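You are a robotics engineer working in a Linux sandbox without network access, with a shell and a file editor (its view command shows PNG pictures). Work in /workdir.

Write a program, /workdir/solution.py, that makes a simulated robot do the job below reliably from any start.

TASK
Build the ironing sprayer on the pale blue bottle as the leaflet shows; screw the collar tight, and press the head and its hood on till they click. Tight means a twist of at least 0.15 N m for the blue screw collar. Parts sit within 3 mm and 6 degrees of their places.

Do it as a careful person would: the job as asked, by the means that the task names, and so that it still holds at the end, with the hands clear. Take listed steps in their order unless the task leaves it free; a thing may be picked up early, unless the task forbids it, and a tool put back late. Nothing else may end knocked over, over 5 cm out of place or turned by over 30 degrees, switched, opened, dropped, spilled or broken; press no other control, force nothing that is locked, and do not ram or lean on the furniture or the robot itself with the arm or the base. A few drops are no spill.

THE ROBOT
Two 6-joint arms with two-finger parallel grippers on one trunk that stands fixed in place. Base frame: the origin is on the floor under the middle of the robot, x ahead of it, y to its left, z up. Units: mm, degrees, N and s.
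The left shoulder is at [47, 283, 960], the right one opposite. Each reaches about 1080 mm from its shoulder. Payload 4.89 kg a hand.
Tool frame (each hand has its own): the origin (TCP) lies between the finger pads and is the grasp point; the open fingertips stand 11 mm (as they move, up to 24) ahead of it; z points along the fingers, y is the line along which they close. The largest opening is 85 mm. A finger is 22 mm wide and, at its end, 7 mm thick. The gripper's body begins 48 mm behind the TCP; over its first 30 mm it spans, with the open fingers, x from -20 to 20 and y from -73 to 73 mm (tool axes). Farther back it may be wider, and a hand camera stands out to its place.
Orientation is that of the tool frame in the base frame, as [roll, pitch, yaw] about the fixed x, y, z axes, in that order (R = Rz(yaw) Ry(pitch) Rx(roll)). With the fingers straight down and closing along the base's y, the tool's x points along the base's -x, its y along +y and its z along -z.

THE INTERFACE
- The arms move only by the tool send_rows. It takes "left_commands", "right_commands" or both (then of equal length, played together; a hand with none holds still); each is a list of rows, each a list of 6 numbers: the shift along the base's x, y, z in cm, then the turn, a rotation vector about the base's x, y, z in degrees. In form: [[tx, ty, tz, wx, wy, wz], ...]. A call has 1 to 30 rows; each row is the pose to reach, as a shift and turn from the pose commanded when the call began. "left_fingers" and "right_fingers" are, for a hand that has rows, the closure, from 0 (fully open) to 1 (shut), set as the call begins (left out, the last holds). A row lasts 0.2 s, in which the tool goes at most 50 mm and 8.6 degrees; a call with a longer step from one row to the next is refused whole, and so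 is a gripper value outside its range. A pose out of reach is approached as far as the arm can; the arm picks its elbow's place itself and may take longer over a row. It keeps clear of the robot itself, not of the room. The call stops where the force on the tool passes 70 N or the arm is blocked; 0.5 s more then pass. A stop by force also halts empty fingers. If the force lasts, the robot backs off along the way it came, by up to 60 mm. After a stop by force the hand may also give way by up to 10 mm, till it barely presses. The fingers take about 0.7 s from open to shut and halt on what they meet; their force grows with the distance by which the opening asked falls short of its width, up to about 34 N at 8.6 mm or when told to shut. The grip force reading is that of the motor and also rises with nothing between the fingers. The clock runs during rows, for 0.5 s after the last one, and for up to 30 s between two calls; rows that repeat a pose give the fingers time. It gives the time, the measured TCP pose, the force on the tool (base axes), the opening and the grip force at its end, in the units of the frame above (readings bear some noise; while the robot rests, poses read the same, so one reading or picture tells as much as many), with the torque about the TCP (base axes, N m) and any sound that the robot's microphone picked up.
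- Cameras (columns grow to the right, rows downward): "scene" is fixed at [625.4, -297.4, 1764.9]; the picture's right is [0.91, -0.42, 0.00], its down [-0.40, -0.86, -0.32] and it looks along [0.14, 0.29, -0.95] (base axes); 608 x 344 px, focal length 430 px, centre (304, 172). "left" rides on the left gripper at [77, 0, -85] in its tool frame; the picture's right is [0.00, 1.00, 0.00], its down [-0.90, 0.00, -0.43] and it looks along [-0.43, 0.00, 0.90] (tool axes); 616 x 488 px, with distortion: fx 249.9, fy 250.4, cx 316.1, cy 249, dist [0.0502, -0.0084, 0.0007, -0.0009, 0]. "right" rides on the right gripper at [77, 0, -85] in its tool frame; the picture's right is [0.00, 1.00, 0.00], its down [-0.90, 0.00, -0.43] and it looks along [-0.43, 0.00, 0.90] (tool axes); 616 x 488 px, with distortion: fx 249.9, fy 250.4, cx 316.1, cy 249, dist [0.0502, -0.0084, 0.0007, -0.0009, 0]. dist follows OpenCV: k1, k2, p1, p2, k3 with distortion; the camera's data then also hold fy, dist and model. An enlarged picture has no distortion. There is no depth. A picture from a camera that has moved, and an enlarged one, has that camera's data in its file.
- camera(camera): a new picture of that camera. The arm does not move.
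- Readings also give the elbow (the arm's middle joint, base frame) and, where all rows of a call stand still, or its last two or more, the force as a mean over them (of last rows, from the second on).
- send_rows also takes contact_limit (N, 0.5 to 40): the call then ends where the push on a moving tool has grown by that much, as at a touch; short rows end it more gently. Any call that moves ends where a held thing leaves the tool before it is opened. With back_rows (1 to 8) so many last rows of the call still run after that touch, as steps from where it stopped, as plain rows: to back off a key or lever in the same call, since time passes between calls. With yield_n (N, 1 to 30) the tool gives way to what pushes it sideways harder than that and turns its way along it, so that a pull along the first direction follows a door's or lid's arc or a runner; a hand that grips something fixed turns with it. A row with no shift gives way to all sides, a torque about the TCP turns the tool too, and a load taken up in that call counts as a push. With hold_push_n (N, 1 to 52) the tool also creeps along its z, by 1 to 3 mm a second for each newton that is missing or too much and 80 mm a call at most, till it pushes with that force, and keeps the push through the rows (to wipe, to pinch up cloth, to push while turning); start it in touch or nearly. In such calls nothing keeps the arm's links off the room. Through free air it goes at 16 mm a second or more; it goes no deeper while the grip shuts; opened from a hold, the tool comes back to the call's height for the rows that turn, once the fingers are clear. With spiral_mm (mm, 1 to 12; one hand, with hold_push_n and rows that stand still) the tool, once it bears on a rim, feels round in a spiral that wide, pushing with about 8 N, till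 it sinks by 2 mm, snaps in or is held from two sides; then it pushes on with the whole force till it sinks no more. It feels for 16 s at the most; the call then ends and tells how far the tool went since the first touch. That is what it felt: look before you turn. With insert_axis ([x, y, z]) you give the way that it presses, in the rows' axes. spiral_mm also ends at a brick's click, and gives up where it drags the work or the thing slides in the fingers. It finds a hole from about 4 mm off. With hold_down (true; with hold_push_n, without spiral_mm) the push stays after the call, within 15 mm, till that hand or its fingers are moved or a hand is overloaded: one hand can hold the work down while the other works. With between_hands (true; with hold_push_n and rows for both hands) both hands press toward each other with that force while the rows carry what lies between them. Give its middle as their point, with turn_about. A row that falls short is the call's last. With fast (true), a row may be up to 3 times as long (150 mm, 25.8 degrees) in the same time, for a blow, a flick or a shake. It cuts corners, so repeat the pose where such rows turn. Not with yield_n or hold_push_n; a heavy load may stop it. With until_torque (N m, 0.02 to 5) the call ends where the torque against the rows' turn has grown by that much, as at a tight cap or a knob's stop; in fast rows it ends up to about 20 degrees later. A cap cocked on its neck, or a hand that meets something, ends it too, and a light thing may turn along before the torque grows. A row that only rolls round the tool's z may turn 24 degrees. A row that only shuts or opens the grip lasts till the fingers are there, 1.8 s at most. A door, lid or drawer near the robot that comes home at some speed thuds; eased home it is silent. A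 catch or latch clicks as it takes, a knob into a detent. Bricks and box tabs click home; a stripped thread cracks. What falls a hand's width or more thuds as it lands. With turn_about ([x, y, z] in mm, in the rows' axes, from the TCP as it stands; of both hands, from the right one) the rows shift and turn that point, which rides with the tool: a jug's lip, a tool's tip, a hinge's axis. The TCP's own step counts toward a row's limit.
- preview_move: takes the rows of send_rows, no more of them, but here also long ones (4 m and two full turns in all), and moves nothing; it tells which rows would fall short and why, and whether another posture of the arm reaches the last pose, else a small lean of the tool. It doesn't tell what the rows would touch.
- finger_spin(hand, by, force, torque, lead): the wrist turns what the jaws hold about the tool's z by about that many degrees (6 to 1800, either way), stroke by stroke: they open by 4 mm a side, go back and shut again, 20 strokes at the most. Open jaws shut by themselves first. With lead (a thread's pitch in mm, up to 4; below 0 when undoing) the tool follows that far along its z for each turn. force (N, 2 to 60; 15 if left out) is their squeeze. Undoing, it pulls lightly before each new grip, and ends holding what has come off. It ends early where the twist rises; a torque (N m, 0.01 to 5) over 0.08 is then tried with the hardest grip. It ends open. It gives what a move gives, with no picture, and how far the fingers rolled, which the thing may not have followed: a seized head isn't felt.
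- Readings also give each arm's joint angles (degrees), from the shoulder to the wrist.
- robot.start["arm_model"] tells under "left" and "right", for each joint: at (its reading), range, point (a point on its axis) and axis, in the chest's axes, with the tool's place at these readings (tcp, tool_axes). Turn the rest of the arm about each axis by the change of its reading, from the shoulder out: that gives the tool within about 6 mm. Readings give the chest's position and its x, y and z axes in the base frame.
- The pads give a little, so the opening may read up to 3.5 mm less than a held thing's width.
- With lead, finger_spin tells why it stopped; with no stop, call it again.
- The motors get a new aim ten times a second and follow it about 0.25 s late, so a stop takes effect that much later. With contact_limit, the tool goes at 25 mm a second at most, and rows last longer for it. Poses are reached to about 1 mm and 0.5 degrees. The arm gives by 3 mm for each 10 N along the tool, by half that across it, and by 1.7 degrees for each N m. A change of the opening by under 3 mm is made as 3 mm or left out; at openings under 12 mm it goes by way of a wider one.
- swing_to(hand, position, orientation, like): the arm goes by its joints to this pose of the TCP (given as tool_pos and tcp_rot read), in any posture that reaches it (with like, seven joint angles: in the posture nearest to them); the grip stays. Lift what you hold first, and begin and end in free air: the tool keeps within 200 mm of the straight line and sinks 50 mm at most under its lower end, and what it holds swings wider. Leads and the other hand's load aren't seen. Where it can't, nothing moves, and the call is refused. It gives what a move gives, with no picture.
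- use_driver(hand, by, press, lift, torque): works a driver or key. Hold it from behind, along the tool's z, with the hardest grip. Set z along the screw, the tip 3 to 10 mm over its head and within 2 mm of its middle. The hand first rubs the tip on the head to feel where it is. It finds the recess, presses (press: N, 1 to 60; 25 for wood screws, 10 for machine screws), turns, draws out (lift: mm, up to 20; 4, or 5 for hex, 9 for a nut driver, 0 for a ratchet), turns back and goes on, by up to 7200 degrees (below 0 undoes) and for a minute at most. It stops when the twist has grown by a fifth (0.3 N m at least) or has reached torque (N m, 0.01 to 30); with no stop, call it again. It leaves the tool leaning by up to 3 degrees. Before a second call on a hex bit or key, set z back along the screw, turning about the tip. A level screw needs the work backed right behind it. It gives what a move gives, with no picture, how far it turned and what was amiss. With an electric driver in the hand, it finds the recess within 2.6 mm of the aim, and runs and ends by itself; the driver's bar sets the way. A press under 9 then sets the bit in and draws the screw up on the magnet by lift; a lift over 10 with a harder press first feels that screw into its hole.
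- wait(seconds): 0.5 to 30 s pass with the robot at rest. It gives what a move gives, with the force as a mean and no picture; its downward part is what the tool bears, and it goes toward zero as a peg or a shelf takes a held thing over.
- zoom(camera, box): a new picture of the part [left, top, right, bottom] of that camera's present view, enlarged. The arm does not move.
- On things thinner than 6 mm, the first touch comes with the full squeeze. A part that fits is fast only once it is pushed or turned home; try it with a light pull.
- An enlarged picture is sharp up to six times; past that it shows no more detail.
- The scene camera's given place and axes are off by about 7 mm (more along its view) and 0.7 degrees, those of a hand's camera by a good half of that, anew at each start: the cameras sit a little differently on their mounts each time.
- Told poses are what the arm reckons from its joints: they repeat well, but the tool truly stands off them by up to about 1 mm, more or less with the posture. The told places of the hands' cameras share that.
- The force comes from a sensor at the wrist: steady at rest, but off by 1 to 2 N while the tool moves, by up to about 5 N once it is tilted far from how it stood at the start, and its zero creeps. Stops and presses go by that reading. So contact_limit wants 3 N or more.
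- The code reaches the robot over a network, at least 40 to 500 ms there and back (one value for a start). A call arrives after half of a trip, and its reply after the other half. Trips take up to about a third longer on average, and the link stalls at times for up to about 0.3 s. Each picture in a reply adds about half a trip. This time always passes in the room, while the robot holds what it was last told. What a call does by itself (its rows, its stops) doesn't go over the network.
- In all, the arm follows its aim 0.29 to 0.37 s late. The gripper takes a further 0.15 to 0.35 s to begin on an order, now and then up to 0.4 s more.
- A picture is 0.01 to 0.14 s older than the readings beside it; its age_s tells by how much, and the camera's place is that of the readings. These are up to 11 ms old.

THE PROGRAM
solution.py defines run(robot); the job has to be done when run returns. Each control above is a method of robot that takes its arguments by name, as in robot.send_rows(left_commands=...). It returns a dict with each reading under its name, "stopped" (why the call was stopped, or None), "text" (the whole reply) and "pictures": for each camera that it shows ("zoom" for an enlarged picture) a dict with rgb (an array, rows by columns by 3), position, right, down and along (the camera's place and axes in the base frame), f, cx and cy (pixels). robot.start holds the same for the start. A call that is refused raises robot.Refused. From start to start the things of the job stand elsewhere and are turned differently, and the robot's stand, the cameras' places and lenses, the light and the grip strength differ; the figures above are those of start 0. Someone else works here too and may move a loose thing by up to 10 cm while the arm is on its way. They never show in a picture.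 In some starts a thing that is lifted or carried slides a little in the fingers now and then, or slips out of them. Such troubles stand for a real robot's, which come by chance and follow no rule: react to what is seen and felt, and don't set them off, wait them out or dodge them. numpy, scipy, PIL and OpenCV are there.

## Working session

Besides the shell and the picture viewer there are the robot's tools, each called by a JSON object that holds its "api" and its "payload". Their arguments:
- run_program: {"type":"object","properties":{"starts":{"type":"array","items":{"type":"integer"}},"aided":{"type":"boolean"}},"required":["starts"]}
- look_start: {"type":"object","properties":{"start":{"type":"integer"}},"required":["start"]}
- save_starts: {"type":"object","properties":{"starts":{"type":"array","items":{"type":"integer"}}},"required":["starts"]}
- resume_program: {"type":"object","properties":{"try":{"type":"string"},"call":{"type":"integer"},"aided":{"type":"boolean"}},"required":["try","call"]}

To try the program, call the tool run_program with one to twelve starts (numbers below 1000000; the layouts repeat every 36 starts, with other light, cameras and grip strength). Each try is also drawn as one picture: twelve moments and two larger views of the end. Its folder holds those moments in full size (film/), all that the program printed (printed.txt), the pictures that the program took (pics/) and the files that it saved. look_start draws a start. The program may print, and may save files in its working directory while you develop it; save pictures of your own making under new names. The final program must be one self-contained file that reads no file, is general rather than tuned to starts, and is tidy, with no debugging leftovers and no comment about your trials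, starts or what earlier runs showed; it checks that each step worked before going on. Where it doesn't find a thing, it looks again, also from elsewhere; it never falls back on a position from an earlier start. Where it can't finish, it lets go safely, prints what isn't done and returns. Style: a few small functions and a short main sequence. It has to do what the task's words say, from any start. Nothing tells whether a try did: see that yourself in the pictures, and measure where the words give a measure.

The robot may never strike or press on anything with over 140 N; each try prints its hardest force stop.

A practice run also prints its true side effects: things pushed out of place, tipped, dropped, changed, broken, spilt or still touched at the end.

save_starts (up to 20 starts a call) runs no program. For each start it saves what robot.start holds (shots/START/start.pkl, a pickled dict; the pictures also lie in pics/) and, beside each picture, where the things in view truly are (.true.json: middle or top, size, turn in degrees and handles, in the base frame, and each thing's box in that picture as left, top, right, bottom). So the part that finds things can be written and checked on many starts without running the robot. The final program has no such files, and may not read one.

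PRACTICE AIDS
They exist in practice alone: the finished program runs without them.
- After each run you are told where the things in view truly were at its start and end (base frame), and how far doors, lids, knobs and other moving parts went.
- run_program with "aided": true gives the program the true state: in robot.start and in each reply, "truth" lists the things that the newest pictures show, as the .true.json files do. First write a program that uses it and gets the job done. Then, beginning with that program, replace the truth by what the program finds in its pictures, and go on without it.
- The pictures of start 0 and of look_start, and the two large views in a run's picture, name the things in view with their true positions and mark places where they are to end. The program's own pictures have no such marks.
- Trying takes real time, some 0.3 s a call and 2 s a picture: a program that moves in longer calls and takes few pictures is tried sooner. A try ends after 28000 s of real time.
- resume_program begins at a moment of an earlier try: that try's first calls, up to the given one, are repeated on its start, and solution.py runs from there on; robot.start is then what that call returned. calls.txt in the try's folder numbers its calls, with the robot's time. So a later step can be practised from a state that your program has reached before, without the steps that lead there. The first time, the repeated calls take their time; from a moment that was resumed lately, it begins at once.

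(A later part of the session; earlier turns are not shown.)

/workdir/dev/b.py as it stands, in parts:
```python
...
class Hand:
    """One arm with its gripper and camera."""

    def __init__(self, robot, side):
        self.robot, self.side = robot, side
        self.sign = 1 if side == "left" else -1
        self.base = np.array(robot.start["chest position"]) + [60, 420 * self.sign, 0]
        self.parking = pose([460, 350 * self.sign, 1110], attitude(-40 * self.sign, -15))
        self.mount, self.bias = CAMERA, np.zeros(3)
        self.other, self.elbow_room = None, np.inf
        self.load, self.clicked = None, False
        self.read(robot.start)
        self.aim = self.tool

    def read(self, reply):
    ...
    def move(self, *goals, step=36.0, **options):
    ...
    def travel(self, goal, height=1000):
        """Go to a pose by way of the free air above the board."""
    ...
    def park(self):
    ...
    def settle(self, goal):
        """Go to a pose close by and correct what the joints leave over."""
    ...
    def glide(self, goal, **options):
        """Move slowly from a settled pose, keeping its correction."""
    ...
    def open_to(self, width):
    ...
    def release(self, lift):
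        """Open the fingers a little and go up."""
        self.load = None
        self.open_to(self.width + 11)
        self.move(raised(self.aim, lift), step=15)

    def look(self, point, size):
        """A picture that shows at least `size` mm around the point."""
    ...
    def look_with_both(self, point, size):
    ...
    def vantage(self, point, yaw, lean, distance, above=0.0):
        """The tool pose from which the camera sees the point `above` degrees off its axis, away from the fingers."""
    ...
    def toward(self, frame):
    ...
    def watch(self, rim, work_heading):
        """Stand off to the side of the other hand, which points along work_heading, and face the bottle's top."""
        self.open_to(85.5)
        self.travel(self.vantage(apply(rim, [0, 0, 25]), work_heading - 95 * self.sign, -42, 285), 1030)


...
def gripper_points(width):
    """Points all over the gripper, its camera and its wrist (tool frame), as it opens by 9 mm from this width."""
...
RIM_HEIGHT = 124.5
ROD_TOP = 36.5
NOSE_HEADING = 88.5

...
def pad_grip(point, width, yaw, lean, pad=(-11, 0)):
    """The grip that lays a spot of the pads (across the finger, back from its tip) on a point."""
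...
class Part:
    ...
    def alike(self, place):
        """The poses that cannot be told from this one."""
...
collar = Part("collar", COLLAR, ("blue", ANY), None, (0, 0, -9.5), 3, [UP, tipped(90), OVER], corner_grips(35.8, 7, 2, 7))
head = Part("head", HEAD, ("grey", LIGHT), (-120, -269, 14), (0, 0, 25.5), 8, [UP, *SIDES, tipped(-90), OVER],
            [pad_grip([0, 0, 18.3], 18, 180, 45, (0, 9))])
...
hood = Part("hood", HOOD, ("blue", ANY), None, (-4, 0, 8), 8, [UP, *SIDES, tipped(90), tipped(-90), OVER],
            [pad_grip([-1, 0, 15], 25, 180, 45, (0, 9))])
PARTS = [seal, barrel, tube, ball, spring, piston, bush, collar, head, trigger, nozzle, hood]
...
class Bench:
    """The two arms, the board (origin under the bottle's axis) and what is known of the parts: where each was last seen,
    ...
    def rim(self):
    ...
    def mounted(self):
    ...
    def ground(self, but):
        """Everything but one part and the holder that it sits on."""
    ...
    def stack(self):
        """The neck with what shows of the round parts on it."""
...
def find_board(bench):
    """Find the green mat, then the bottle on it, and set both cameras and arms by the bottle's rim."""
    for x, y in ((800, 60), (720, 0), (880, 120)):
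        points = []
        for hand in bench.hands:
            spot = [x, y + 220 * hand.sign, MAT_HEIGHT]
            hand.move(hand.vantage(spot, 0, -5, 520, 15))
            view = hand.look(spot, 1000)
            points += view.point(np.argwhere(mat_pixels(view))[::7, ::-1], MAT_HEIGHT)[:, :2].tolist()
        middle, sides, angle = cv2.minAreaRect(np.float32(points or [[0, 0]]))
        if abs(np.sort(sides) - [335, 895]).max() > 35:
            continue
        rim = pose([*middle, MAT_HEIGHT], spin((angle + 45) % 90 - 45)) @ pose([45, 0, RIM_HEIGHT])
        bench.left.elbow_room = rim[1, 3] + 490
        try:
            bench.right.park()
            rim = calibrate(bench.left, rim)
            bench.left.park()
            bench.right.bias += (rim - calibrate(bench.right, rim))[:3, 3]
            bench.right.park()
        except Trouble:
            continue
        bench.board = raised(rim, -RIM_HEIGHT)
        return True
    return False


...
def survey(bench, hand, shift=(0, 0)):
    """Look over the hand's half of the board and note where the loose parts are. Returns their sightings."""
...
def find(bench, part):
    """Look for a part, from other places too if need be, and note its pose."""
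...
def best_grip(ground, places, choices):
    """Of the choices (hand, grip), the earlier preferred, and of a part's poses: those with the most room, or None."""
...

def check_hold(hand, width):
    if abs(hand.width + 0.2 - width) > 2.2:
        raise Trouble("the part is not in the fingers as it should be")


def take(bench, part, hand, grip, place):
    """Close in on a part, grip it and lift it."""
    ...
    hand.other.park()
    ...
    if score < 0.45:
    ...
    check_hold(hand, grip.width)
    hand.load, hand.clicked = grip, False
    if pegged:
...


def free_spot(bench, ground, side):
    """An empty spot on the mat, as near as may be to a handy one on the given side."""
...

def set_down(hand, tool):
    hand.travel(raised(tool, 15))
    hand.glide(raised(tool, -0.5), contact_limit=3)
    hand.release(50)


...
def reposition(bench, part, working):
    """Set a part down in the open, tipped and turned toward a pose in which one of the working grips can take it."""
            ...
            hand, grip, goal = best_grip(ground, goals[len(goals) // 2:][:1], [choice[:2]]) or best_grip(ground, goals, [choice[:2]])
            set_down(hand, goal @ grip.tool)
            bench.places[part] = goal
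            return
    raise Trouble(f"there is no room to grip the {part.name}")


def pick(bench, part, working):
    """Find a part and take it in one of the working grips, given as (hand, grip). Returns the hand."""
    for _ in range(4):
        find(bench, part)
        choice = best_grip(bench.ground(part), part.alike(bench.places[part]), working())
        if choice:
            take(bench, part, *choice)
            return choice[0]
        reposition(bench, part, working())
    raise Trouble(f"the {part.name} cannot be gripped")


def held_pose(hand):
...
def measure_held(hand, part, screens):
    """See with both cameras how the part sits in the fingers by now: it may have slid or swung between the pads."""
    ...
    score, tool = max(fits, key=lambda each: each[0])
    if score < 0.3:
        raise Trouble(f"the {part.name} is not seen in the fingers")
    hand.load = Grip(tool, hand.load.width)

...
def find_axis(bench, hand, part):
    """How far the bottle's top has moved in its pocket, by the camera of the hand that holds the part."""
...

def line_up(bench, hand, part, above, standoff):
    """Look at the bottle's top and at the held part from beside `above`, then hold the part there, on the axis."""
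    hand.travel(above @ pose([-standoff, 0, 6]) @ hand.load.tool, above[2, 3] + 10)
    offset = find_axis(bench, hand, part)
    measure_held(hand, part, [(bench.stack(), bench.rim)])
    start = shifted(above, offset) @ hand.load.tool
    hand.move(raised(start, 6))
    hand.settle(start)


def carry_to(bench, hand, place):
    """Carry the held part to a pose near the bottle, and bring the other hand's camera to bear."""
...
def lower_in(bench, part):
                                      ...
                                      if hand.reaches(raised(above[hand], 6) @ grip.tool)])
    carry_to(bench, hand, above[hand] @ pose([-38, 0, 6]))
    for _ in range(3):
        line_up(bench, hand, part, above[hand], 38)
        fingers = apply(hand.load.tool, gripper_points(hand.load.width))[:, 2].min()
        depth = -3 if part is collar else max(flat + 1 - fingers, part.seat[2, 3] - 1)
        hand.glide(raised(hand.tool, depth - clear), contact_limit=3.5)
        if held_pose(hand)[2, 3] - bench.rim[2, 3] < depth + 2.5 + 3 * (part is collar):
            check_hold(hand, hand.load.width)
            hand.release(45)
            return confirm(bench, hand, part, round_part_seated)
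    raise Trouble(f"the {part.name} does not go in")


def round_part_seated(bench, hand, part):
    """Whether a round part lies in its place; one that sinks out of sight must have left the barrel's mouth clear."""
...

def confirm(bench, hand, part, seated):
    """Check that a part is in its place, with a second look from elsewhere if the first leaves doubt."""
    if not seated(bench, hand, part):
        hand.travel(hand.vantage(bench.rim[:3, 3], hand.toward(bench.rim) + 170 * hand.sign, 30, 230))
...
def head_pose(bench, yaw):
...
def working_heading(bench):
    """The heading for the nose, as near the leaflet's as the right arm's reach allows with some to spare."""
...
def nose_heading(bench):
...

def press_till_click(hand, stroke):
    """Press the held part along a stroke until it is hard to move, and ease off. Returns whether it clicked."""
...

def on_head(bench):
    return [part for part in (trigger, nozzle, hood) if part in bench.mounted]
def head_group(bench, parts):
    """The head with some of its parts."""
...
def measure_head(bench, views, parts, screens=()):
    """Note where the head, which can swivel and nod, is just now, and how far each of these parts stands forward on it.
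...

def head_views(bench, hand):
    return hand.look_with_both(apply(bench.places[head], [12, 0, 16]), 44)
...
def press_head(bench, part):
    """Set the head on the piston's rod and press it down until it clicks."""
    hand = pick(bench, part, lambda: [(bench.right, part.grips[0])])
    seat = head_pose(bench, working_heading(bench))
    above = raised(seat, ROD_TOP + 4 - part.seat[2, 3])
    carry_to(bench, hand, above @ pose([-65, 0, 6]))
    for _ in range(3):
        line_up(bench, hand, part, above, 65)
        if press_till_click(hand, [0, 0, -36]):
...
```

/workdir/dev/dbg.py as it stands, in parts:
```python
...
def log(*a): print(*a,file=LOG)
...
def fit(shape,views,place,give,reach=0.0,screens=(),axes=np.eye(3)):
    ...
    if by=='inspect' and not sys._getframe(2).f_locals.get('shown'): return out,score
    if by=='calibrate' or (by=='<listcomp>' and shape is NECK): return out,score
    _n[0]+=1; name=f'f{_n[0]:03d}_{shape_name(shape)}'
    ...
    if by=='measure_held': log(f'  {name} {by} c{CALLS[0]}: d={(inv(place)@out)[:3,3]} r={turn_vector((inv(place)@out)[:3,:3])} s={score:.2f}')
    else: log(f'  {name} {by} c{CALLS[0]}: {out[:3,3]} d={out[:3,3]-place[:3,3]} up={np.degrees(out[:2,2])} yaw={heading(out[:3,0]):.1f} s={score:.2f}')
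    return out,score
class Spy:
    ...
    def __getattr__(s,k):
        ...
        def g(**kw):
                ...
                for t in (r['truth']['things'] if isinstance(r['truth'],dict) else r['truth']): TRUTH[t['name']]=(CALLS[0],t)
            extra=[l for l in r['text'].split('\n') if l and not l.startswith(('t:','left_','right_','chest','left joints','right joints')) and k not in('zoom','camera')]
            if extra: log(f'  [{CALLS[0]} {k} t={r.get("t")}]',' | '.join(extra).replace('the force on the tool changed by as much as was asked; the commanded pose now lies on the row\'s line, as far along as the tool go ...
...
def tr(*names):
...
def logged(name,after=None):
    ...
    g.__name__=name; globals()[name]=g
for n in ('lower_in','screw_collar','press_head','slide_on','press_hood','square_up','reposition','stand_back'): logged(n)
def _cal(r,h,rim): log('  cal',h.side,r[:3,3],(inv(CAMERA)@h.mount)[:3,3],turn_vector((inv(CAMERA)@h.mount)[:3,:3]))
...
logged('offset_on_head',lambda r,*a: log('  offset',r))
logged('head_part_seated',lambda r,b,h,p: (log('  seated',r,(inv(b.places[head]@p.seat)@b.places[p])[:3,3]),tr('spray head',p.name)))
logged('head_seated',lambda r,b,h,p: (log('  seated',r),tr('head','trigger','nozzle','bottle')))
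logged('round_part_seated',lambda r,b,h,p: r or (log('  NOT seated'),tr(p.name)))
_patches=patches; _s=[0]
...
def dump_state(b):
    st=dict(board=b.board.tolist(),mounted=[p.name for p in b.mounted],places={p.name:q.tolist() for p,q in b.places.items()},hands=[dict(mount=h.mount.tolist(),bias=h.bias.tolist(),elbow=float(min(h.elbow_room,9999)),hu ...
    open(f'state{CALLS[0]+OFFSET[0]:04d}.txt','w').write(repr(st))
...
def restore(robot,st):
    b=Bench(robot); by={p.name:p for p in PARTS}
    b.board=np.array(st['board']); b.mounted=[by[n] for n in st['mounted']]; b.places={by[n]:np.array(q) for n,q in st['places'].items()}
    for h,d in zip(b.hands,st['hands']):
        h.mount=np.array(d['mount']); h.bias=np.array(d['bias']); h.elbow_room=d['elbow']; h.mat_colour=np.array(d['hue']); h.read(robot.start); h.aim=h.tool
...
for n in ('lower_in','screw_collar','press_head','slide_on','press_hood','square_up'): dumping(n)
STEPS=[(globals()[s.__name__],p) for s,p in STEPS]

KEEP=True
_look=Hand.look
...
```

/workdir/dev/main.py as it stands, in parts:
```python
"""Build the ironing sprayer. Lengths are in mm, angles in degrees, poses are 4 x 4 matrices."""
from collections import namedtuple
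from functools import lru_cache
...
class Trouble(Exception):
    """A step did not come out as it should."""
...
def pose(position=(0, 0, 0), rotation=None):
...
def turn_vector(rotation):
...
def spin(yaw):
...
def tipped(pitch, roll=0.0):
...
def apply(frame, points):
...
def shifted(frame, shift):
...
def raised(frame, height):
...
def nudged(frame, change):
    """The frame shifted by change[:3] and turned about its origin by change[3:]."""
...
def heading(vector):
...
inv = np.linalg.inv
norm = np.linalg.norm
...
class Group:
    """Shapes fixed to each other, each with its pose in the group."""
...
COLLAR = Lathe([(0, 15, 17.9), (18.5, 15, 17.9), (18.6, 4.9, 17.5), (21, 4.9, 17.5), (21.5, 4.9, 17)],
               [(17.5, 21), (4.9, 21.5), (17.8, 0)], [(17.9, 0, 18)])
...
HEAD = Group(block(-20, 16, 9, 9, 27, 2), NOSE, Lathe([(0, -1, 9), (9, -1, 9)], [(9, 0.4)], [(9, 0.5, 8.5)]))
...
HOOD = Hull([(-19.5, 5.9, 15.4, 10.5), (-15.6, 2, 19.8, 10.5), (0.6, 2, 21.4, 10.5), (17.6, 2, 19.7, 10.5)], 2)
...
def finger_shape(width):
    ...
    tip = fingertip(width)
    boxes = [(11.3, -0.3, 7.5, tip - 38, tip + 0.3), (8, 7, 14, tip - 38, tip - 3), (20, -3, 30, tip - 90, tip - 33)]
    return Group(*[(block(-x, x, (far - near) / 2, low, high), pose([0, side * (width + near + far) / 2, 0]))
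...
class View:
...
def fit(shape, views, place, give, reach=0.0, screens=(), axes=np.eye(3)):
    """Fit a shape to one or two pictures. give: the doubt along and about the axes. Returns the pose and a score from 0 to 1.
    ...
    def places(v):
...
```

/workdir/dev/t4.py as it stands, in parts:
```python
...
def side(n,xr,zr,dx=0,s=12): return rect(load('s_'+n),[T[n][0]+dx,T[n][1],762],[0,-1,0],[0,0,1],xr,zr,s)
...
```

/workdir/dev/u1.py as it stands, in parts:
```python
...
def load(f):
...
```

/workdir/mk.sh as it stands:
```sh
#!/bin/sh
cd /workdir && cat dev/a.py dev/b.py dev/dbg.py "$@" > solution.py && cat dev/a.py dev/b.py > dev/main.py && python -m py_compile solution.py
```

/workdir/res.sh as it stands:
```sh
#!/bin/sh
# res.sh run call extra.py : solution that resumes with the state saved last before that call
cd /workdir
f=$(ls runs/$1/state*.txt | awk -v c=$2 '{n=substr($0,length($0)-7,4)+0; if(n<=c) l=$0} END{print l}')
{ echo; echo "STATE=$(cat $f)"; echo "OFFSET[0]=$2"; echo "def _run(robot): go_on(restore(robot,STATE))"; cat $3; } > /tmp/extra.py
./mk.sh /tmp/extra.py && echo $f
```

View /tmp/m.jpg

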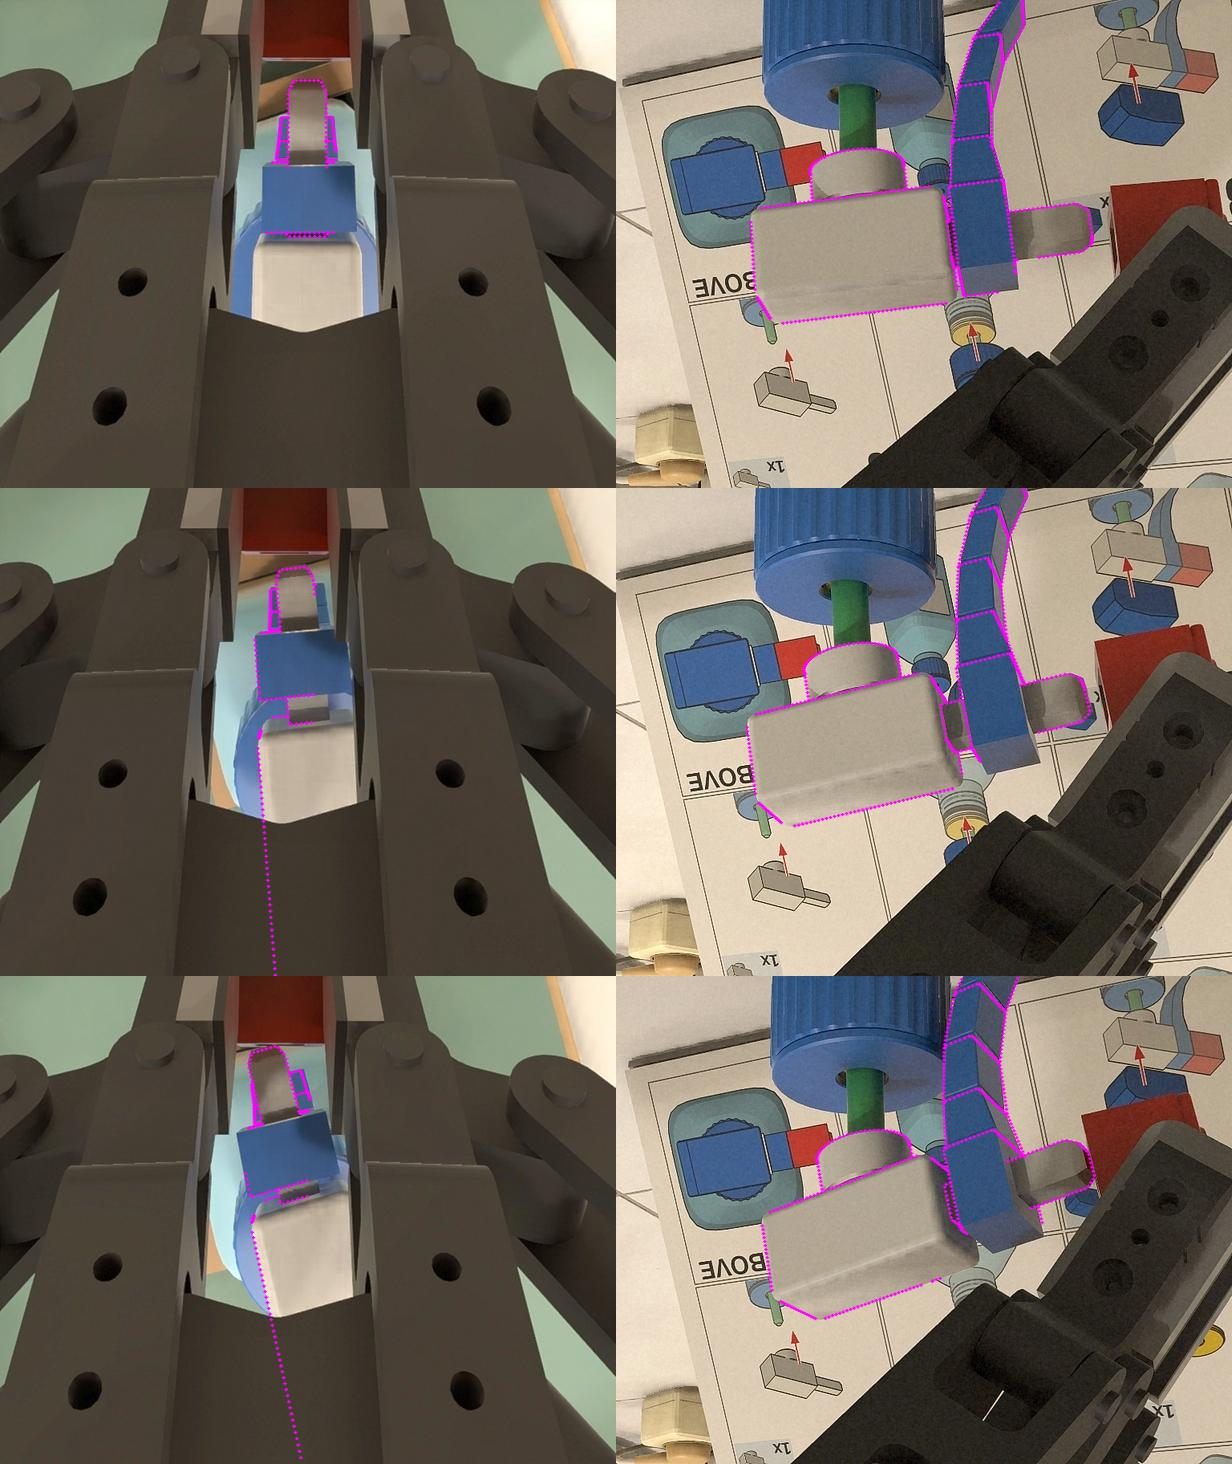

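```bash
cd /workdir; python - <<'E'
s=open('dev/a.py').read()
s=s.replace("(20, -3, 30, tip - 90, tip - 33)]","(20, -3, 30, tip - 90, tip - 33),\n             (20, -width / 2, 0, -90, -48)]")
open('dev/a.py','w').write(s)
s=open('dev/b.py').read()
def between(a,b=None): 
    i=s.index(a); return s[i:s.index(b,i) if b else None]
s=s.replace("NOSE_HEADING = 88.5","NOSE_HEADING = 89.0")
s=s.replace("self.load, self.clicked = None, False","self.load, self.ready, self.clicked = None, None, False")
s=s.replace('''        self.load = None
        self.open_to(self.width + 11)
''','''        self.load = self.ready = None
        self.open_to(self.width + 11)
''')
s=s.replace('''    """One arm with its gripper and camera."""''','''    """One arm with its gripper and camera. load: its grip on what it holds; ready: that part, if held for mounting."""''')
s=s.replace('''    for _ in range(4):
        find(bench, part)
        choice = best_grip(bench.ground(part), part.alike(bench.places[part]), working())
        if choice:
            take(bench, part, *choice)
            return choice[0]
        reposition(bench, part, working())
''','''    for _ in range(5):
        for hand in bench.hands:
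            if hand.ready is part:
                return hand
        find(bench, part)
        choice = best_grip(bench.ground(part), part.alike(bench.places[part]), working())
        if choice:
            take(bench, part, *choice)
            choice[0].ready = part
        else:
            reposition(bench, part, working())
''')
s=s.replace('''    if score < 0.3:
        raise Trouble(f"the {part.name} is not seen in the fingers")''','''    if score < 0.3:
        hand.ready = None
        raise Trouble(f"the {part.name} is not seen in the fingers")''')
s=s.replace('''    start = shifted(above, offset) @ hand.load.tool
''','''    start = shifted(above, offset) @ hand.load.tool
''')
s=s.replace(between('def line_up','def carry_to'),'''def line_up(bench, hand, part, above, standoff):
    """Look at the bottle's top and at the held part from beside `above`, then hold the part there, on the axis."""
    carry_to(bench, hand, above @ pose([-standoff, 0, 6]))
    offset = find_axis(bench, hand, part)
    measure_held(hand, part, [(bench.stack(), bench.rim)])
    start = shifted(above, offset) @ hand.load.tool
    hand.move(raised(start, 6))
    hand.settle(start)


''')
s=s.replace(between("    carry_to(bench, hand, above[hand] @",'def round_part_seated'),'''    line_up(bench, hand, part, above[hand], 38)
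    fingers = apply(hand.load.tool, gripper_points(hand.load.width))[:, 2].min()
    depth = -3 if part is collar else max(flat + 1 - fingers, part.seat[2, 3] - 1)
    hand.glide(raised(hand.tool, depth - clear), contact_limit=3.5)
    if held_pose(hand)[2, 3] - bench.rim[2, 3] > depth + 2.5 + 3 * (part is collar):
        raise Trouble(f"the {part.name} does not go in")
    check_hold(hand, hand.load.width)
    hand.release(45)
    confirm(bench, hand, part)


''')
s=s.replace("def confirm(bench, hand, part, seated):","def confirm(bench, hand, part):").replace("if not seated(bench, hand, part):","if not round_part_seated(bench, hand, part):")
s=s.replace(between('def head_views'),'''def look_at_head(bench, hand, parts, screens=()):
    return measure_head(bench, hand.look_with_both(apply(bench.places[head], [12, 0, 16]), 44), parts, screens)


def check_head(bench, parts):
    """Look at the head from above and from the side. Parts that are missing from it have to be put on again."""
    for hand in bench.hands:
        if hand.load:
            hand.park()
    above, beside = (bench.left, bench.right) if bench.right.load else (bench.right, bench.left)
    yaw = nose_heading(bench) - 90 * above.sign - 90
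    above.open_to(85.5)
    above.travel(above.vantage(apply(bench.places[head], [10, 0, 18]), yaw, 35, 215, 12), 1030)
    beside.watch(bench.rim, yaw)
    missing = set(parts) - set(look_at_head(bench, above, parts))
    bench.done = [step for step in bench.done if step.part not in missing]
    if missing or abs(bench.places[head][2, 3] - head_pose(bench, 0)[2, 3]) > 2.5:
        raise Trouble(f"the {[*missing, head][0].name} is not seen in its place")


def handle_head(bench, grips, opening, goal):
    """Grip the head where it is, with a free hand that can reach it, and bring it to a pose."""
    start = bench.places[head]
    for grip, hand in product(grips, bench.hands[::-1]):
        tools = [raised(place, lift) @ grip.tool for place in (start, goal) for lift in (40, 0)]
        if not hand.load and all(map(hand.reaches, tools)) and abs(hand.yaw(tools[1]) - hand.yaw(tools[3])) < 120:
            break
    else:
        raise Trouble("the head is out of reach")
    hand.other.park()
    hand.open_to(opening)
    hand.travel(tools[0], 1030)
    hand.glide(tools[1], contact_limit=5)
    hand.settle(tools[1])
    hand.open_to(grip.width - 5)
    hand.move(*hand.between(tools[1], tools[3], 1))
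    hand.settle(tools[3])
    hand.release(45)
    bench.places[head] = goal
    check_head(bench, on_head(bench))


def set_straight(bench, yaw, tolerance):
    """Drive trigger and nozzle home by a lengthwise squeeze, and set the head upright with its nose at this heading."""
    goal, back = head_pose(bench, yaw), 25.5 if hood in bench.mounted else 20
    width, leans = 25 if hood in bench.mounted else 18, (35, 15, -15, -35)
    for _ in range(2):
        if nozzle in bench.mounted and bench.slack[nozzle] > tolerance / 2:
            middle = [(46 + bench.slack[nozzle] - back) / 2, 0, 18]
            handle_head(bench, [pad_grip(middle, 46 + back, side, lean, (0, 6)) for lean in leans for side in (90, -90)],
                        85.5, bench.places[head])
    for extra in (0, 0, 0, 1.5):
        if norm(turn_vector(goal[:3, :3] @ bench.places[head][:3, :3].T)) < tolerance + extra:
            return
        handle_head(bench, [pad_grip([-3, 0, 19], width, side, lean, (0, 8)) for lean in leans for side in (180, 0)], width + 12, goal)
    raise Trouble("the head does not stay straight")


def press_head(bench, part):
    """Set the head on the piston's rod and press it down until it clicks."""
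    if not bench.right.clicked:
        hand = pick(bench, part, lambda: [(bench.right, part.grips[0])])
        seat = head_pose(bench, working_heading(bench))
        line_up(bench, hand, part, raised(seat, ROD_TOP + 4 - part.seat[2, 3]), 65)
        press_till_click(hand, part, [0, 0, -36])
        bench.places[part] = seat
    check_head(bench, [])


def offset_on_head(bench, hand, part):
    """Measure the head and the held part; returns the part's offset from its place, in the head's axes."""
    if look_at_head(bench, hand, on_head(bench), [(part.shape, held_pose(hand))]) != on_head(bench):
        raise Trouble("a part is missing from the head")
    measure_held(hand, part, [(head_group(bench, on_head(bench)), bench.places[head])])
    return (inv(bench.places[head] @ part.seat) @ held_pose(hand))[:3, 3]


def off_seat(bench, hand, part, offset):
    """The tool pose that holds the part at an offset from its place on the head."""
    return bench.places[head] @ part.seat @ pose(offset) @ hand.load.tool


def bring_to_head(bench, part, lead):
    """Pick up a part and hold it at the offset `lead` from its place on the head. Returns the hand."""
    set_straight(bench, working_heading(bench), 4.5)
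    hand = pick(bench, part, lambda: list(zip((bench.right, bench.left), part.grips)))
    height = 62 if part is trigger else 35
    carry_to(bench, hand, bench.places[head] @ part.seat @ pose([65 * hand.sign, 0, height]))
    offset_on_head(bench, hand, part)
    hand.move(off_seat(bench, hand, part, [lead[0], 0, height + 8]), off_seat(bench, hand, part, lead), step=15)
    return hand


def bottle_lean(bench, hand):
    """How far forward, along the nose, the bottle leans at the height of the head."""
    seat, axes = bench.rim @ collar.seat, spin(nose_heading(bench))
    place, _ = fit(COLLAR, [hand.look(apply(bench.rim, [0, 0, 5]), 40)], seat, [3, 0.3, 0.3, 0, 1, 0], 12, axes=axes)
    return 1.3 * (place - seat)[:3, 3] @ axes[:, 0]


def slide_on(bench, part):
    """Slide the trigger or the nozzle along the nose in stages. Where it catches the bottle tips: back off and aim anew."""
    gap = 44.5 - part.low[0] - part.seat[0, 3]
    hand = bring_to_head(bench, part, [gap + 3, 0, 0])
    upright, aims = bottle_lean(bench, hand.other), [(0, 0.4), (-0.4, 0.9), (0.4, 0), (0, 1.3), (0, -0.3)]
    try:
        for stage in range(10):
            x, y, z = offset_on_head(bench, hand, part)
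            if x < gap - 3 and np.hypot(y, z) > 2.5:
                break
            if x < 0.7 * stage:
                hand.release(35)
                bench.slack[part] = x
                return check_head(bench, [*on_head(bench), part])
            if x > gap - 3:
                hand.settle(off_seat(bench, hand, part, [gap, *aims[0]]))
            x = gap - 7.5 if x > gap - 3 else max(x - 12, -0.7)
            hand.glide(off_seat(bench, hand, part, [x, *aims[0]]), contact_limit=5)
            tipping = upright - bottle_lean(bench, hand.other)
            if tipping > 0.7:
                hand.glide(shifted(hand.tool, bench.places[head][:3, 0] * (tipping + 3 * (tipping > 1.5))))
                aims = aims[1:] + aims[:1]
        raise Trouble(f"the {part.name} does not go onto the nose")
    finally:
        if hand.load:
            x = (inv(bench.places[head] @ part.seat) @ held_pose(hand))[0, 3]
            hand.glide(shifted(hand.tool, bench.places[head][:3, 0] * (gap + 3 - x)))


def press_hood(bench, part):
    """Lower the hood a little behind its place so that its back wall clears the head, draw it forward and press."""
    hand = bring_to_head(bench, part, [-1.5, 0, 25])
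    offset_on_head(bench, hand, part)
    hand.settle(off_seat(bench, hand, part, [-1.6, 0, 21]))
    hand.glide(off_seat(bench, hand, part, [-1.6, 0, 9]), contact_limit=4)
    hand.glide(off_seat(bench, hand, part, [0.2, 0, 5]), contact_limit=4)
    press_till_click(hand, part, -26 * bench.places[head][:3, 2])


def square_up(bench, part):
    """See that the head has all its parts, and leave it as the leaflet shows it."""
    check_head(bench, on_head(bench))
    set_straight(bench, NOSE_HEADING, 2.5)


# ---------------------------------------------------------------- the job

Step = namedtuple("Step", "name action part")
STEPS = [*[Step(f"put on the {part.name}", lower_in, part) for part in PARTS[:8]],
         Step("screw the collar tight", screw_collar, collar), Step("press on the head", press_head, head),
         Step("slide on the trigger", slide_on, trigger), Step("slide on the nozzle", slide_on, nozzle),
         Step("press on the hood", press_hood, hood), Step("set the head straight", square_up, head)]


def stand_back(bench, part, giving_up):
    """Take both hands clear. A held part stays in the hand if it can still be mounted, else it goes down on a free spot."""
    for hand in bench.hands:
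        if hand.load and is_held(hand, hand.load.width):
            if giving_up or not hand.ready:
                spot = free_spot(bench, bench.ground(part), 200 * hand.sign)
                level = raised(spot, -part.low[2]) @ pose(rotation=spin(heading(held_pose(hand)[:3, 0])))
                set_down(hand, level @ hand.load.tool)
        elif hand.load or norm(hand.aim - hand.parking) > 1:
            hand.release(30)
    for hand in bench.hands:
        hand.park()
    if head in bench.mounted and not giving_up:
        check_head(bench, on_head(bench))


def succeeds(robot, action, *arguments):
    try:
        action(*arguments)
        return True
    except (Trouble, robot.Refused) as trouble:
        print("Trouble:", trouble)
        return False


def run(robot):
    bench = Bench(robot)
    if not succeeds(robot, find_board, bench):
        return print("Not done: the bottle was not found, so nothing is built.")
    work(robot, bench)


def work(robot, bench):
    troubles = Counter()
    while todo := [step for step in STEPS if step not in bench.done]:
        step = todo[0]
        if succeeds(robot, step.action, bench, step.part):
            bench.done.append(step)
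            continue
        troubles[step] += 1
        bench.upset.add(step.part)
        any(succeeds(robot, stand_back, bench, step.part, troubles[step] == 7) for _ in range(2))
        if troubles[step] == 7:
            return print("Not done:", "; ".join(step.name for step in todo))
    for hand in bench.hands:
        hand.park()
    print("The sprayer is built.")
''')
s=s.replace(between('def press_till_click','def on_head'),'''def press_till_click(hand, part, stroke):
    """Press the held part along a stroke until it is hard to move, ease off, and let go if it has clicked."""
    start, hand.clicked = hand.tool, False
    hand.move(shifted(hand.aim, stroke), step=2, contact_limit=26)
    hand.move(pose(hand.tool[:3, 3] + [0, 0, 1], start[:3, :3]), step=4)
    if not hand.clicked:
        raise Trouble(f"the {part.name} does not click on")
    hand.release(40)


''')
s=s.replace('''    if not bench.right.clicked:
        hand = pick(bench, part, lambda: [(bench.right, part.grips[0])])
        seat = head_pose(bench, working_heading(bench))
        line_up(bench, hand, part, raised(seat, ROD_TOP + 4 - part.seat[2, 3]), 65)
        press_till_click(hand, part, [0, 0, -36])
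        bench.places[part] = seat
    check_head(bench, [])
''','''    hand = pick(bench, part, lambda: [(bench.right, part.grips[0])])
    seat = head_pose(bench, working_heading(bench))
    line_up(bench, hand, part, raised(seat, ROD_TOP + 4 - part.seat[2, 3]), 65)
    press_till_click(hand, part, [0, 0, -36])
    bench.places[part] = seat
''')
s=s.replace('''    set_straight(bench, working_heading(bench), 4.5)
''','''    set_straight(bench, working_heading(bench), 4.5)
''')
s=s.replace('''                return check_head(bench, [*on_head(bench), part])
''','''                return
''')
s=s.replace('''    """Drive trigger and nozzle home by a lengthwise squeeze, and set the head upright with its nose at this heading."""
''','''    """Check the head. Drive trigger and nozzle home by a lengthwise squeeze if need be, and set the head upright
    with its nose at this heading."""
    check_head(bench)
''')
s=s.replace('''def check_head(bench, parts):''','''def check_head(bench):''').replace("missing = set(parts) - set(look_at_head(bench, above, parts))","missing = set(on_head(bench)) - set(look_at_head(bench, above))")
s=s.replace('''def look_at_head(bench, hand, parts, screens=()):
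    return measure_head(bench, hand.look_with_both(apply(bench.places[head], [12, 0, 16]), 44), parts, screens)''','''def look_at_head(bench, hand, screens=()):
    return measure_head(bench, hand.look_with_both(apply(bench.places[head], [12, 0, 16]), 44), on_head(bench), screens)''')
s=s.replace("look_at_head(bench, hand, on_head(bench), [","look_at_head(bench, hand, [")
s=s.replace('''    if head in bench.mounted and not giving_up:
        check_head(bench, on_head(bench))
''','')
s=s.replace('''    """See that the head has all its parts, and leave it as the leaflet shows it."""
    check_head(bench, on_head(bench))
''','')
s=s.replace("    check_head(bench, on_head(bench))","    check_head(bench)")
s=s.replace(between('def check_hold','def take'),'''def is_held(hand, width):
    return abs(hand.width + 0.2 - width) < 2.2


def check_hold(hand, width):
    if not is_held(hand, width):
        raise Trouble("the part is not in the fingers as it should be")


''')
s=s.replace("hand.load, hand.clicked = grip, False","hand.load = grip")
s=s.replace('''        bench.board = raised(rim, -RIM_HEIGHT)
        return True
    return False
''','''        bench.board = raised(rim, -RIM_HEIGHT)
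        return [survey(bench, hand) for hand in bench.hands]
    raise Trouble("the board with the bottle is not seen")
''')
open('dev/b.py','w').write(s)
s=open('dev/a.py').read()
s=s.replace("from collections import namedtuple","from collections import Counter, namedtuple")
open('dev/a.py','w').write(s)
s=open('dev/dbg.py').read()
s=s.replace(between("logged('head_part_seated'","logged('round_part_seated'"),'''def _mh(r,b,*a):
    p=b.places[head]; log(f'  HEAD c{CALLS[0]} {(p-head_pose(b,0))[:3,3]} nod={-np.degrees(p[2,0]):.1f} roll={np.degrees(p[2,1]):.1f} yaw={nose_heading(b):.1f} slack',{q.name:round(float(b.slack[q]),1) for q in r},SC); SC.clear()
SC=[]
logged('measure_head',_mh)
logged('check_head',lambda r,b: tr('head','trigger','nozzle','bottle'))
logged('bottle_lean',lambda r,*a: log('  lean',round(r,2)))
''')
s=s.replace("    if by=='calibrate' or","    if by=='measure_head':\n        SC.append(round(score,2))\n        if reach: return out,score\n    if by=='bottle_lean': return out,score\n    if by=='calibrate' or")
s=s.replace("    else: log(f'  {name} {by} c","    elif by!='measure_head': log(f'  {name} {by} c")
s=s.replace("'reposition','stand_back')","'reposition','stand_back','handle_head')")
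s=s.replace("mounted=[p.name for p in b.mounted]","done=len(b.done)")
s=s.replace("b.mounted=[by[n] for n in st['mounted']];","b.done=STEPS[:st['done'] if 'done' in st else len(st['mounted'])+(len(st['mounted'])>8)];")
s=s.replace("STEPS=[(globals()[s.__name__],p) for s,p in STEPS]","STEPS=[s._replace(action=globals()[s.action.__name__]) for s in STEPS]")
s=s.replace("'chest','left joints'","'chest','stops so far','left joints'")
s=s.replace("KEEP=True","KEEP=True")
open('dev/dbg.py','w').write(s)
E
cat > dev/w.py <<'E'
def go_on(b): work(b.left.robot,b)
E
./res.sh 031_start29 442 dev/w.py; python -m pyflakes dev/main.py 2>/dev/null | head
```

```text
runs/031_start29/state0442.txt
```

```bash
cd /workdir; python - <<'E'
s=open('dev/b.py').read()
def between(a,b=None): 
    i=s.index(a); return s[i:s.index(b,i) if b else None]
s=s.replace('''load: its grip on what it holds; ready: that part, if held for mounting."""''','''It may hold a part: load is its grip on it, and ready tells
    whether the part can be mounted with that grip."""''')
s=s.replace("self.load, self.ready, self.clicked = None, None, False","self.part, self.load, self.ready, self.clicked = None, None, False, False")
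s=s.replace("        self.load = self.ready = None\n","        self.part, self.load, self.ready = None, None, False\n")
s=s.replace("        self.open_to(85.5)\n        self.travel(self.vantage(apply(rim, [0, 0, 25])","        self.open_to(85.5)\n        self.travel(self.vantage(apply(rim, [0, 0, 25])")
s=s.replace("    hand.load = grip\n","    hand.part, hand.load = part, grip\n")
s=s.replace("hand.ready = None","hand.ready = False")
s=s.replace(between('    for _ in range(5):\n        for hand in bench.hands:','    raise Trouble(f"the {part.name} cannot be gripped")'),'''    for hand in bench.hands:
        if hand.part is part and hand.ready:
            return hand
        put_aside(bench, hand)
    for _ in range(4):
        find(bench, part)
        choice = best_grip(bench.ground(part), part.alike(bench.places[part]), working())
        if choice:
            take(bench, part, *choice)
            choice[0].ready = True
            return choice[0]
        reposition(bench, part, working())
''')
s=s.replace('''def set_down(hand, tool):
    hand.travel(raised(tool, 15))
    hand.glide(raised(tool, -0.5), contact_limit=3)
    hand.release(50)
''','''def let_go(bench, hand, lift):
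    bench.places[hand.part] = held_pose(hand)
    hand.release(lift)


def set_down(bench, hand, place):
    hand.travel(raised(place @ hand.load.tool, 15))
    hand.glide(raised(place @ hand.load.tool, -0.5), contact_limit=3)
    let_go(bench, hand, 50)


def put_aside(bench, hand):
    """Set what the hand holds, if anything, on a free spot."""
    if hand.load:
        place = pose(free_spot(bench, bench.ground(hand.part), 200 * hand.sign)[:3, 3], held_pose(hand)[:3, :3])
        points = np.vstack([hand.part.cloud, apply(hand.load.tool, gripper_points(hand.load.width))])
        set_down(bench, hand, raised(place, -(points @ place[2, :3]).min()))
''')
s=s.replace('''            set_down(hand, goal @ grip.tool)
            bench.places[part] = goal
            return
''','''            return set_down(bench, hand, goal)
''')
s=s.replace('''    hand.release(45)
    confirm(bench, hand, part)''','''    let_go(bench, hand, 45)
    confirm(bench, hand, part)''')
s=s.replace("def press_till_click(hand, part, stroke):","def press_till_click(bench, hand, stroke):").replace('''        raise Trouble(f"the {part.name} does not click on")
    hand.release(40)''','''        raise Trouble(f"the {hand.part.name} does not click on")
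    let_go(bench, hand, 40)''').replace("press_till_click(hand, part, ","press_till_click(bench, hand, ")
s=s.replace('''                hand.release(35)
                bench.slack[part] = x
                return
''','''                bench.slack[part] = x
                return let_go(bench, hand, 35)
''')
s=s.replace(between('def on_head','def handle_head'),'''def riders(bench):
    """The parts that sit loosely on the nose."""
    return [part for part in (trigger, nozzle) if part in bench.mounted]


def head_group(bench, parts):
    """The head, with its hood once that is on, and these parts on its nose."""
    body = Group(HEAD, (HOOD, hood.seat)) if hood in bench.mounted else HEAD
    return Group(body, *[(part.shape, shifted(part.seat, [bench.slack[part], 0, 0])) for part in parts])


def measure_head(bench, hand, screens=()):
    """Note where the head, which can swivel and nod, is just now, and how far the parts on its nose stand forward.
    A part that is missing from it has to be put on again."""
    views = hand.look_with_both(apply(bench.places[head], [12, 0, 16]), 44)
    whole, give, fits, along = head_group(bench, riders(bench)), [1.5, 1.5, 1, 2, 2, 4], [], {}
    changes = sorted(product((0, 3, -3, 7, -7, 12, -12), (0, 3, -3, 6.5, 10)), key=norm)
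    for start in [bench.places[head]] + [head_pose(bench, nose_heading(bench) + swivel) @ tipped(nod) for swivel, nod in changes]:
        fits.append(fit(whole, views, start, give, 4, screens))
        if fits[-1][1] > 0.66:
            break
    place = max(fits, key=lambda each: each[1])[0]
    members = {part: (shape, place @ seat) for part, (shape, seat) in zip([head, *riders(bench)], whole.members)}
    for part, (shape, guess) in members.items():
        others = [member for each, member in members.items() if each is not part]
        found, score = fit(shape, views, guess, [3, 0.3, 0.3, 0.3, 1, 0.3], 10, [*screens, *others], place[:3, :3])
        if score < 0.35:
            bench.done = [step for step in bench.done if step.part is not part or part is head]
            raise Trouble(f"the {part.name} is not seen in its place")
        along[part] = (inv(place) @ found)[0, 3]
    bench.slack.update({part: along[part] - along[head] - part.seat[0, 3] for part in riders(bench)})
    bench.places[head] = fit(head_group(bench, riders(bench)), views, place @ pose([along[head], 0, 0]), give, 0, screens)[0]


def check_head(bench):
    """Measure the head from above and from the side."""
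    hand = bench.left if bench.left.load else bench.right
    yaw = hand.toward(bench.rim) - 40 * hand.sign
    hand.travel(hand.vantage(apply(bench.places[head], [10, 0, 18]), yaw, -20, 235, 16), 1030)
    hand.other.watch(bench.rim, yaw - 15 * hand.sign)
    measure_head(bench, hand)


''')
s=s.replace('''    hand.move(*hand.between(tools[1], tools[3], 1))
''','''    change = np.r_[(goal - start)[:3, 3], turn_vector(goal[:3, :3] @ start[:3, :3].T)]
    hand.move(*[nudged(start, k * change) @ grip.tool for k in np.linspace(0, 1, int(norm(change) / 3) + 2)])
''')
s=s.replace('''    if look_at_head(bench, hand, [(part.shape, held_pose(hand))]) != on_head(bench):
        raise Trouble("a part is missing from the head")
    measure_held(hand, part, [(head_group(bench, on_head(bench)), bench.places[head])])''','''    measure_head(bench, hand, [(part.shape, held_pose(hand))])
    measure_held(hand, part, [(head_group(bench, riders(bench)), bench.places[head])])''')
s=s.replace(between('def stand_back','def succeeds'),'''def stand_back(bench, giving_up):
    """Take both hands clear. A held part stays in the hand as long as it may yet be mounted."""
    for hand in bench.hands:
        if not (hand.load and is_held(hand, hand.load.width)):
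            hand.release(30)
        elif giving_up or not hand.ready:
            put_aside(bench, hand)
    for hand in bench.hands:
        hand.park()


''').replace("stand_back, bench, step.part, ","stand_back, bench, ")
open('dev/b.py','w').write(s)
s=open('dev/dbg.py').read()
s=s.replace("for q in r},SC)","for q in riders(b)},SC)")
s=s.replace("done=len(b.done)","done=len(b.done),slack={p.name:float(x) for p,x in b.slack.items()}")
s=s.replace("    for h,d in zip(b.hands,st['hands']):","    b.slack={p:st.get('slack',{}).get(p.name,0) for p in (trigger,nozzle)}\n    for h,d in zip(b.hands,st['hands']):")
open('dev/dbg.py','w').write(s)
E
./res.sh 031_start29 442 dev/w.py; grep -n "on_head(\|look_at_head" dev/b.py
```

```text
runs/031_start29/state0442.txt
851:def offset_on_head(bench, hand, part):
869:    offset_on_head(bench, hand, part)
888:            x, y, z = offset_on_head(bench, hand, part)
912:    offset_on_head(bench, hand, part)
```

{"api": "resume_program", "payload": {"try": "runs/031_start29", "call": 442, "aided": true}}

```text
start 29: the program ran to its end; ended at 1411 s after 184 calls; force stops 0; side effects: none; picture: runs/034_start29/film.png
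truly, at the start (base frame, mm): black neck seal middle [815.0, 110.0, 774.0], turned -90.0 degrees; white pump barrel middle [752.0, -138.0, 788.0], turned 77.0 degrees; long dip tube middle [815.0, 240.0, 802.0], turned -90.0 degrees; steel return spring middle [901.0, -53.0, 774.0], turned -150.0 degrees; green pump piston middle [864.0, 36.0, 785.0], turned 79.0 degrees; yellow guide bush middle [815.0, -110.0, 774.0], turned -90.0 degrees; blue trigger middle [925.0, -119.0, 806.0], turned -90.0 degrees; red spray nozzle middle [925.0, -205.0, 784.0], turned -90.0 degrees; blue screw collar middle [815.0, -180.0, 773.0], turned -90.0 degrees; white spray head middle [815.0, -259.0, 789.0], turned -90.0 degrees; blue head hood middle [881.0, -218.0, 773.0], turned 96.0 degrees
truly, at the end (base frame, mm): black neck seal middle [935.0, 0.0, 885.0], turned -98.0 degrees; white pump barrel middle [935.0, 0.0, 867.0], turned 81.0 degrees; long dip tube middle [934.0, 0.0, 813.0], turned -99.0 degrees; green pump piston middle [935.0, 1.0, 900.0], turned 77.0 degrees; yellow guide bush middle [935.0, 1.0, 892.0], turned -88.0 degrees; blue trigger middle [943.0, 26.0, 909.0], turned -107.0 degrees; red spray nozzle middle [947.0, 39.0, 927.0], turned -107.0 degrees; blue screw collar middle [935.0, 0.0, 888.0], turned -44.0 degrees; white spray head middle [939.0, 13.0, 926.0], turned -108.0 degrees; blue head hood middle [881.0, -218.0, 773.0], turned 96.0 degrees
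truly, parts that move: top left built-in cupboard drawer slides from 0 (shut) to 353 (open) mm: 0 at the start, 0 to 0 on the way, 0 at the end; left built-in cupboard door turns from 0 (shut) to 108 (open) degrees: 0 at the start, 0 to 0 on the way, 0 at the end
Trouble: the head is out of reach
Trouble: the head is out of reach
Trouble: the head is out of reach
Trouble: the head is out of reach
Trouble: the head is out of reach
Trouble: the head is out of reach
Trouble: the head is out of reach
Not done: press on the hood; set the head straight
```

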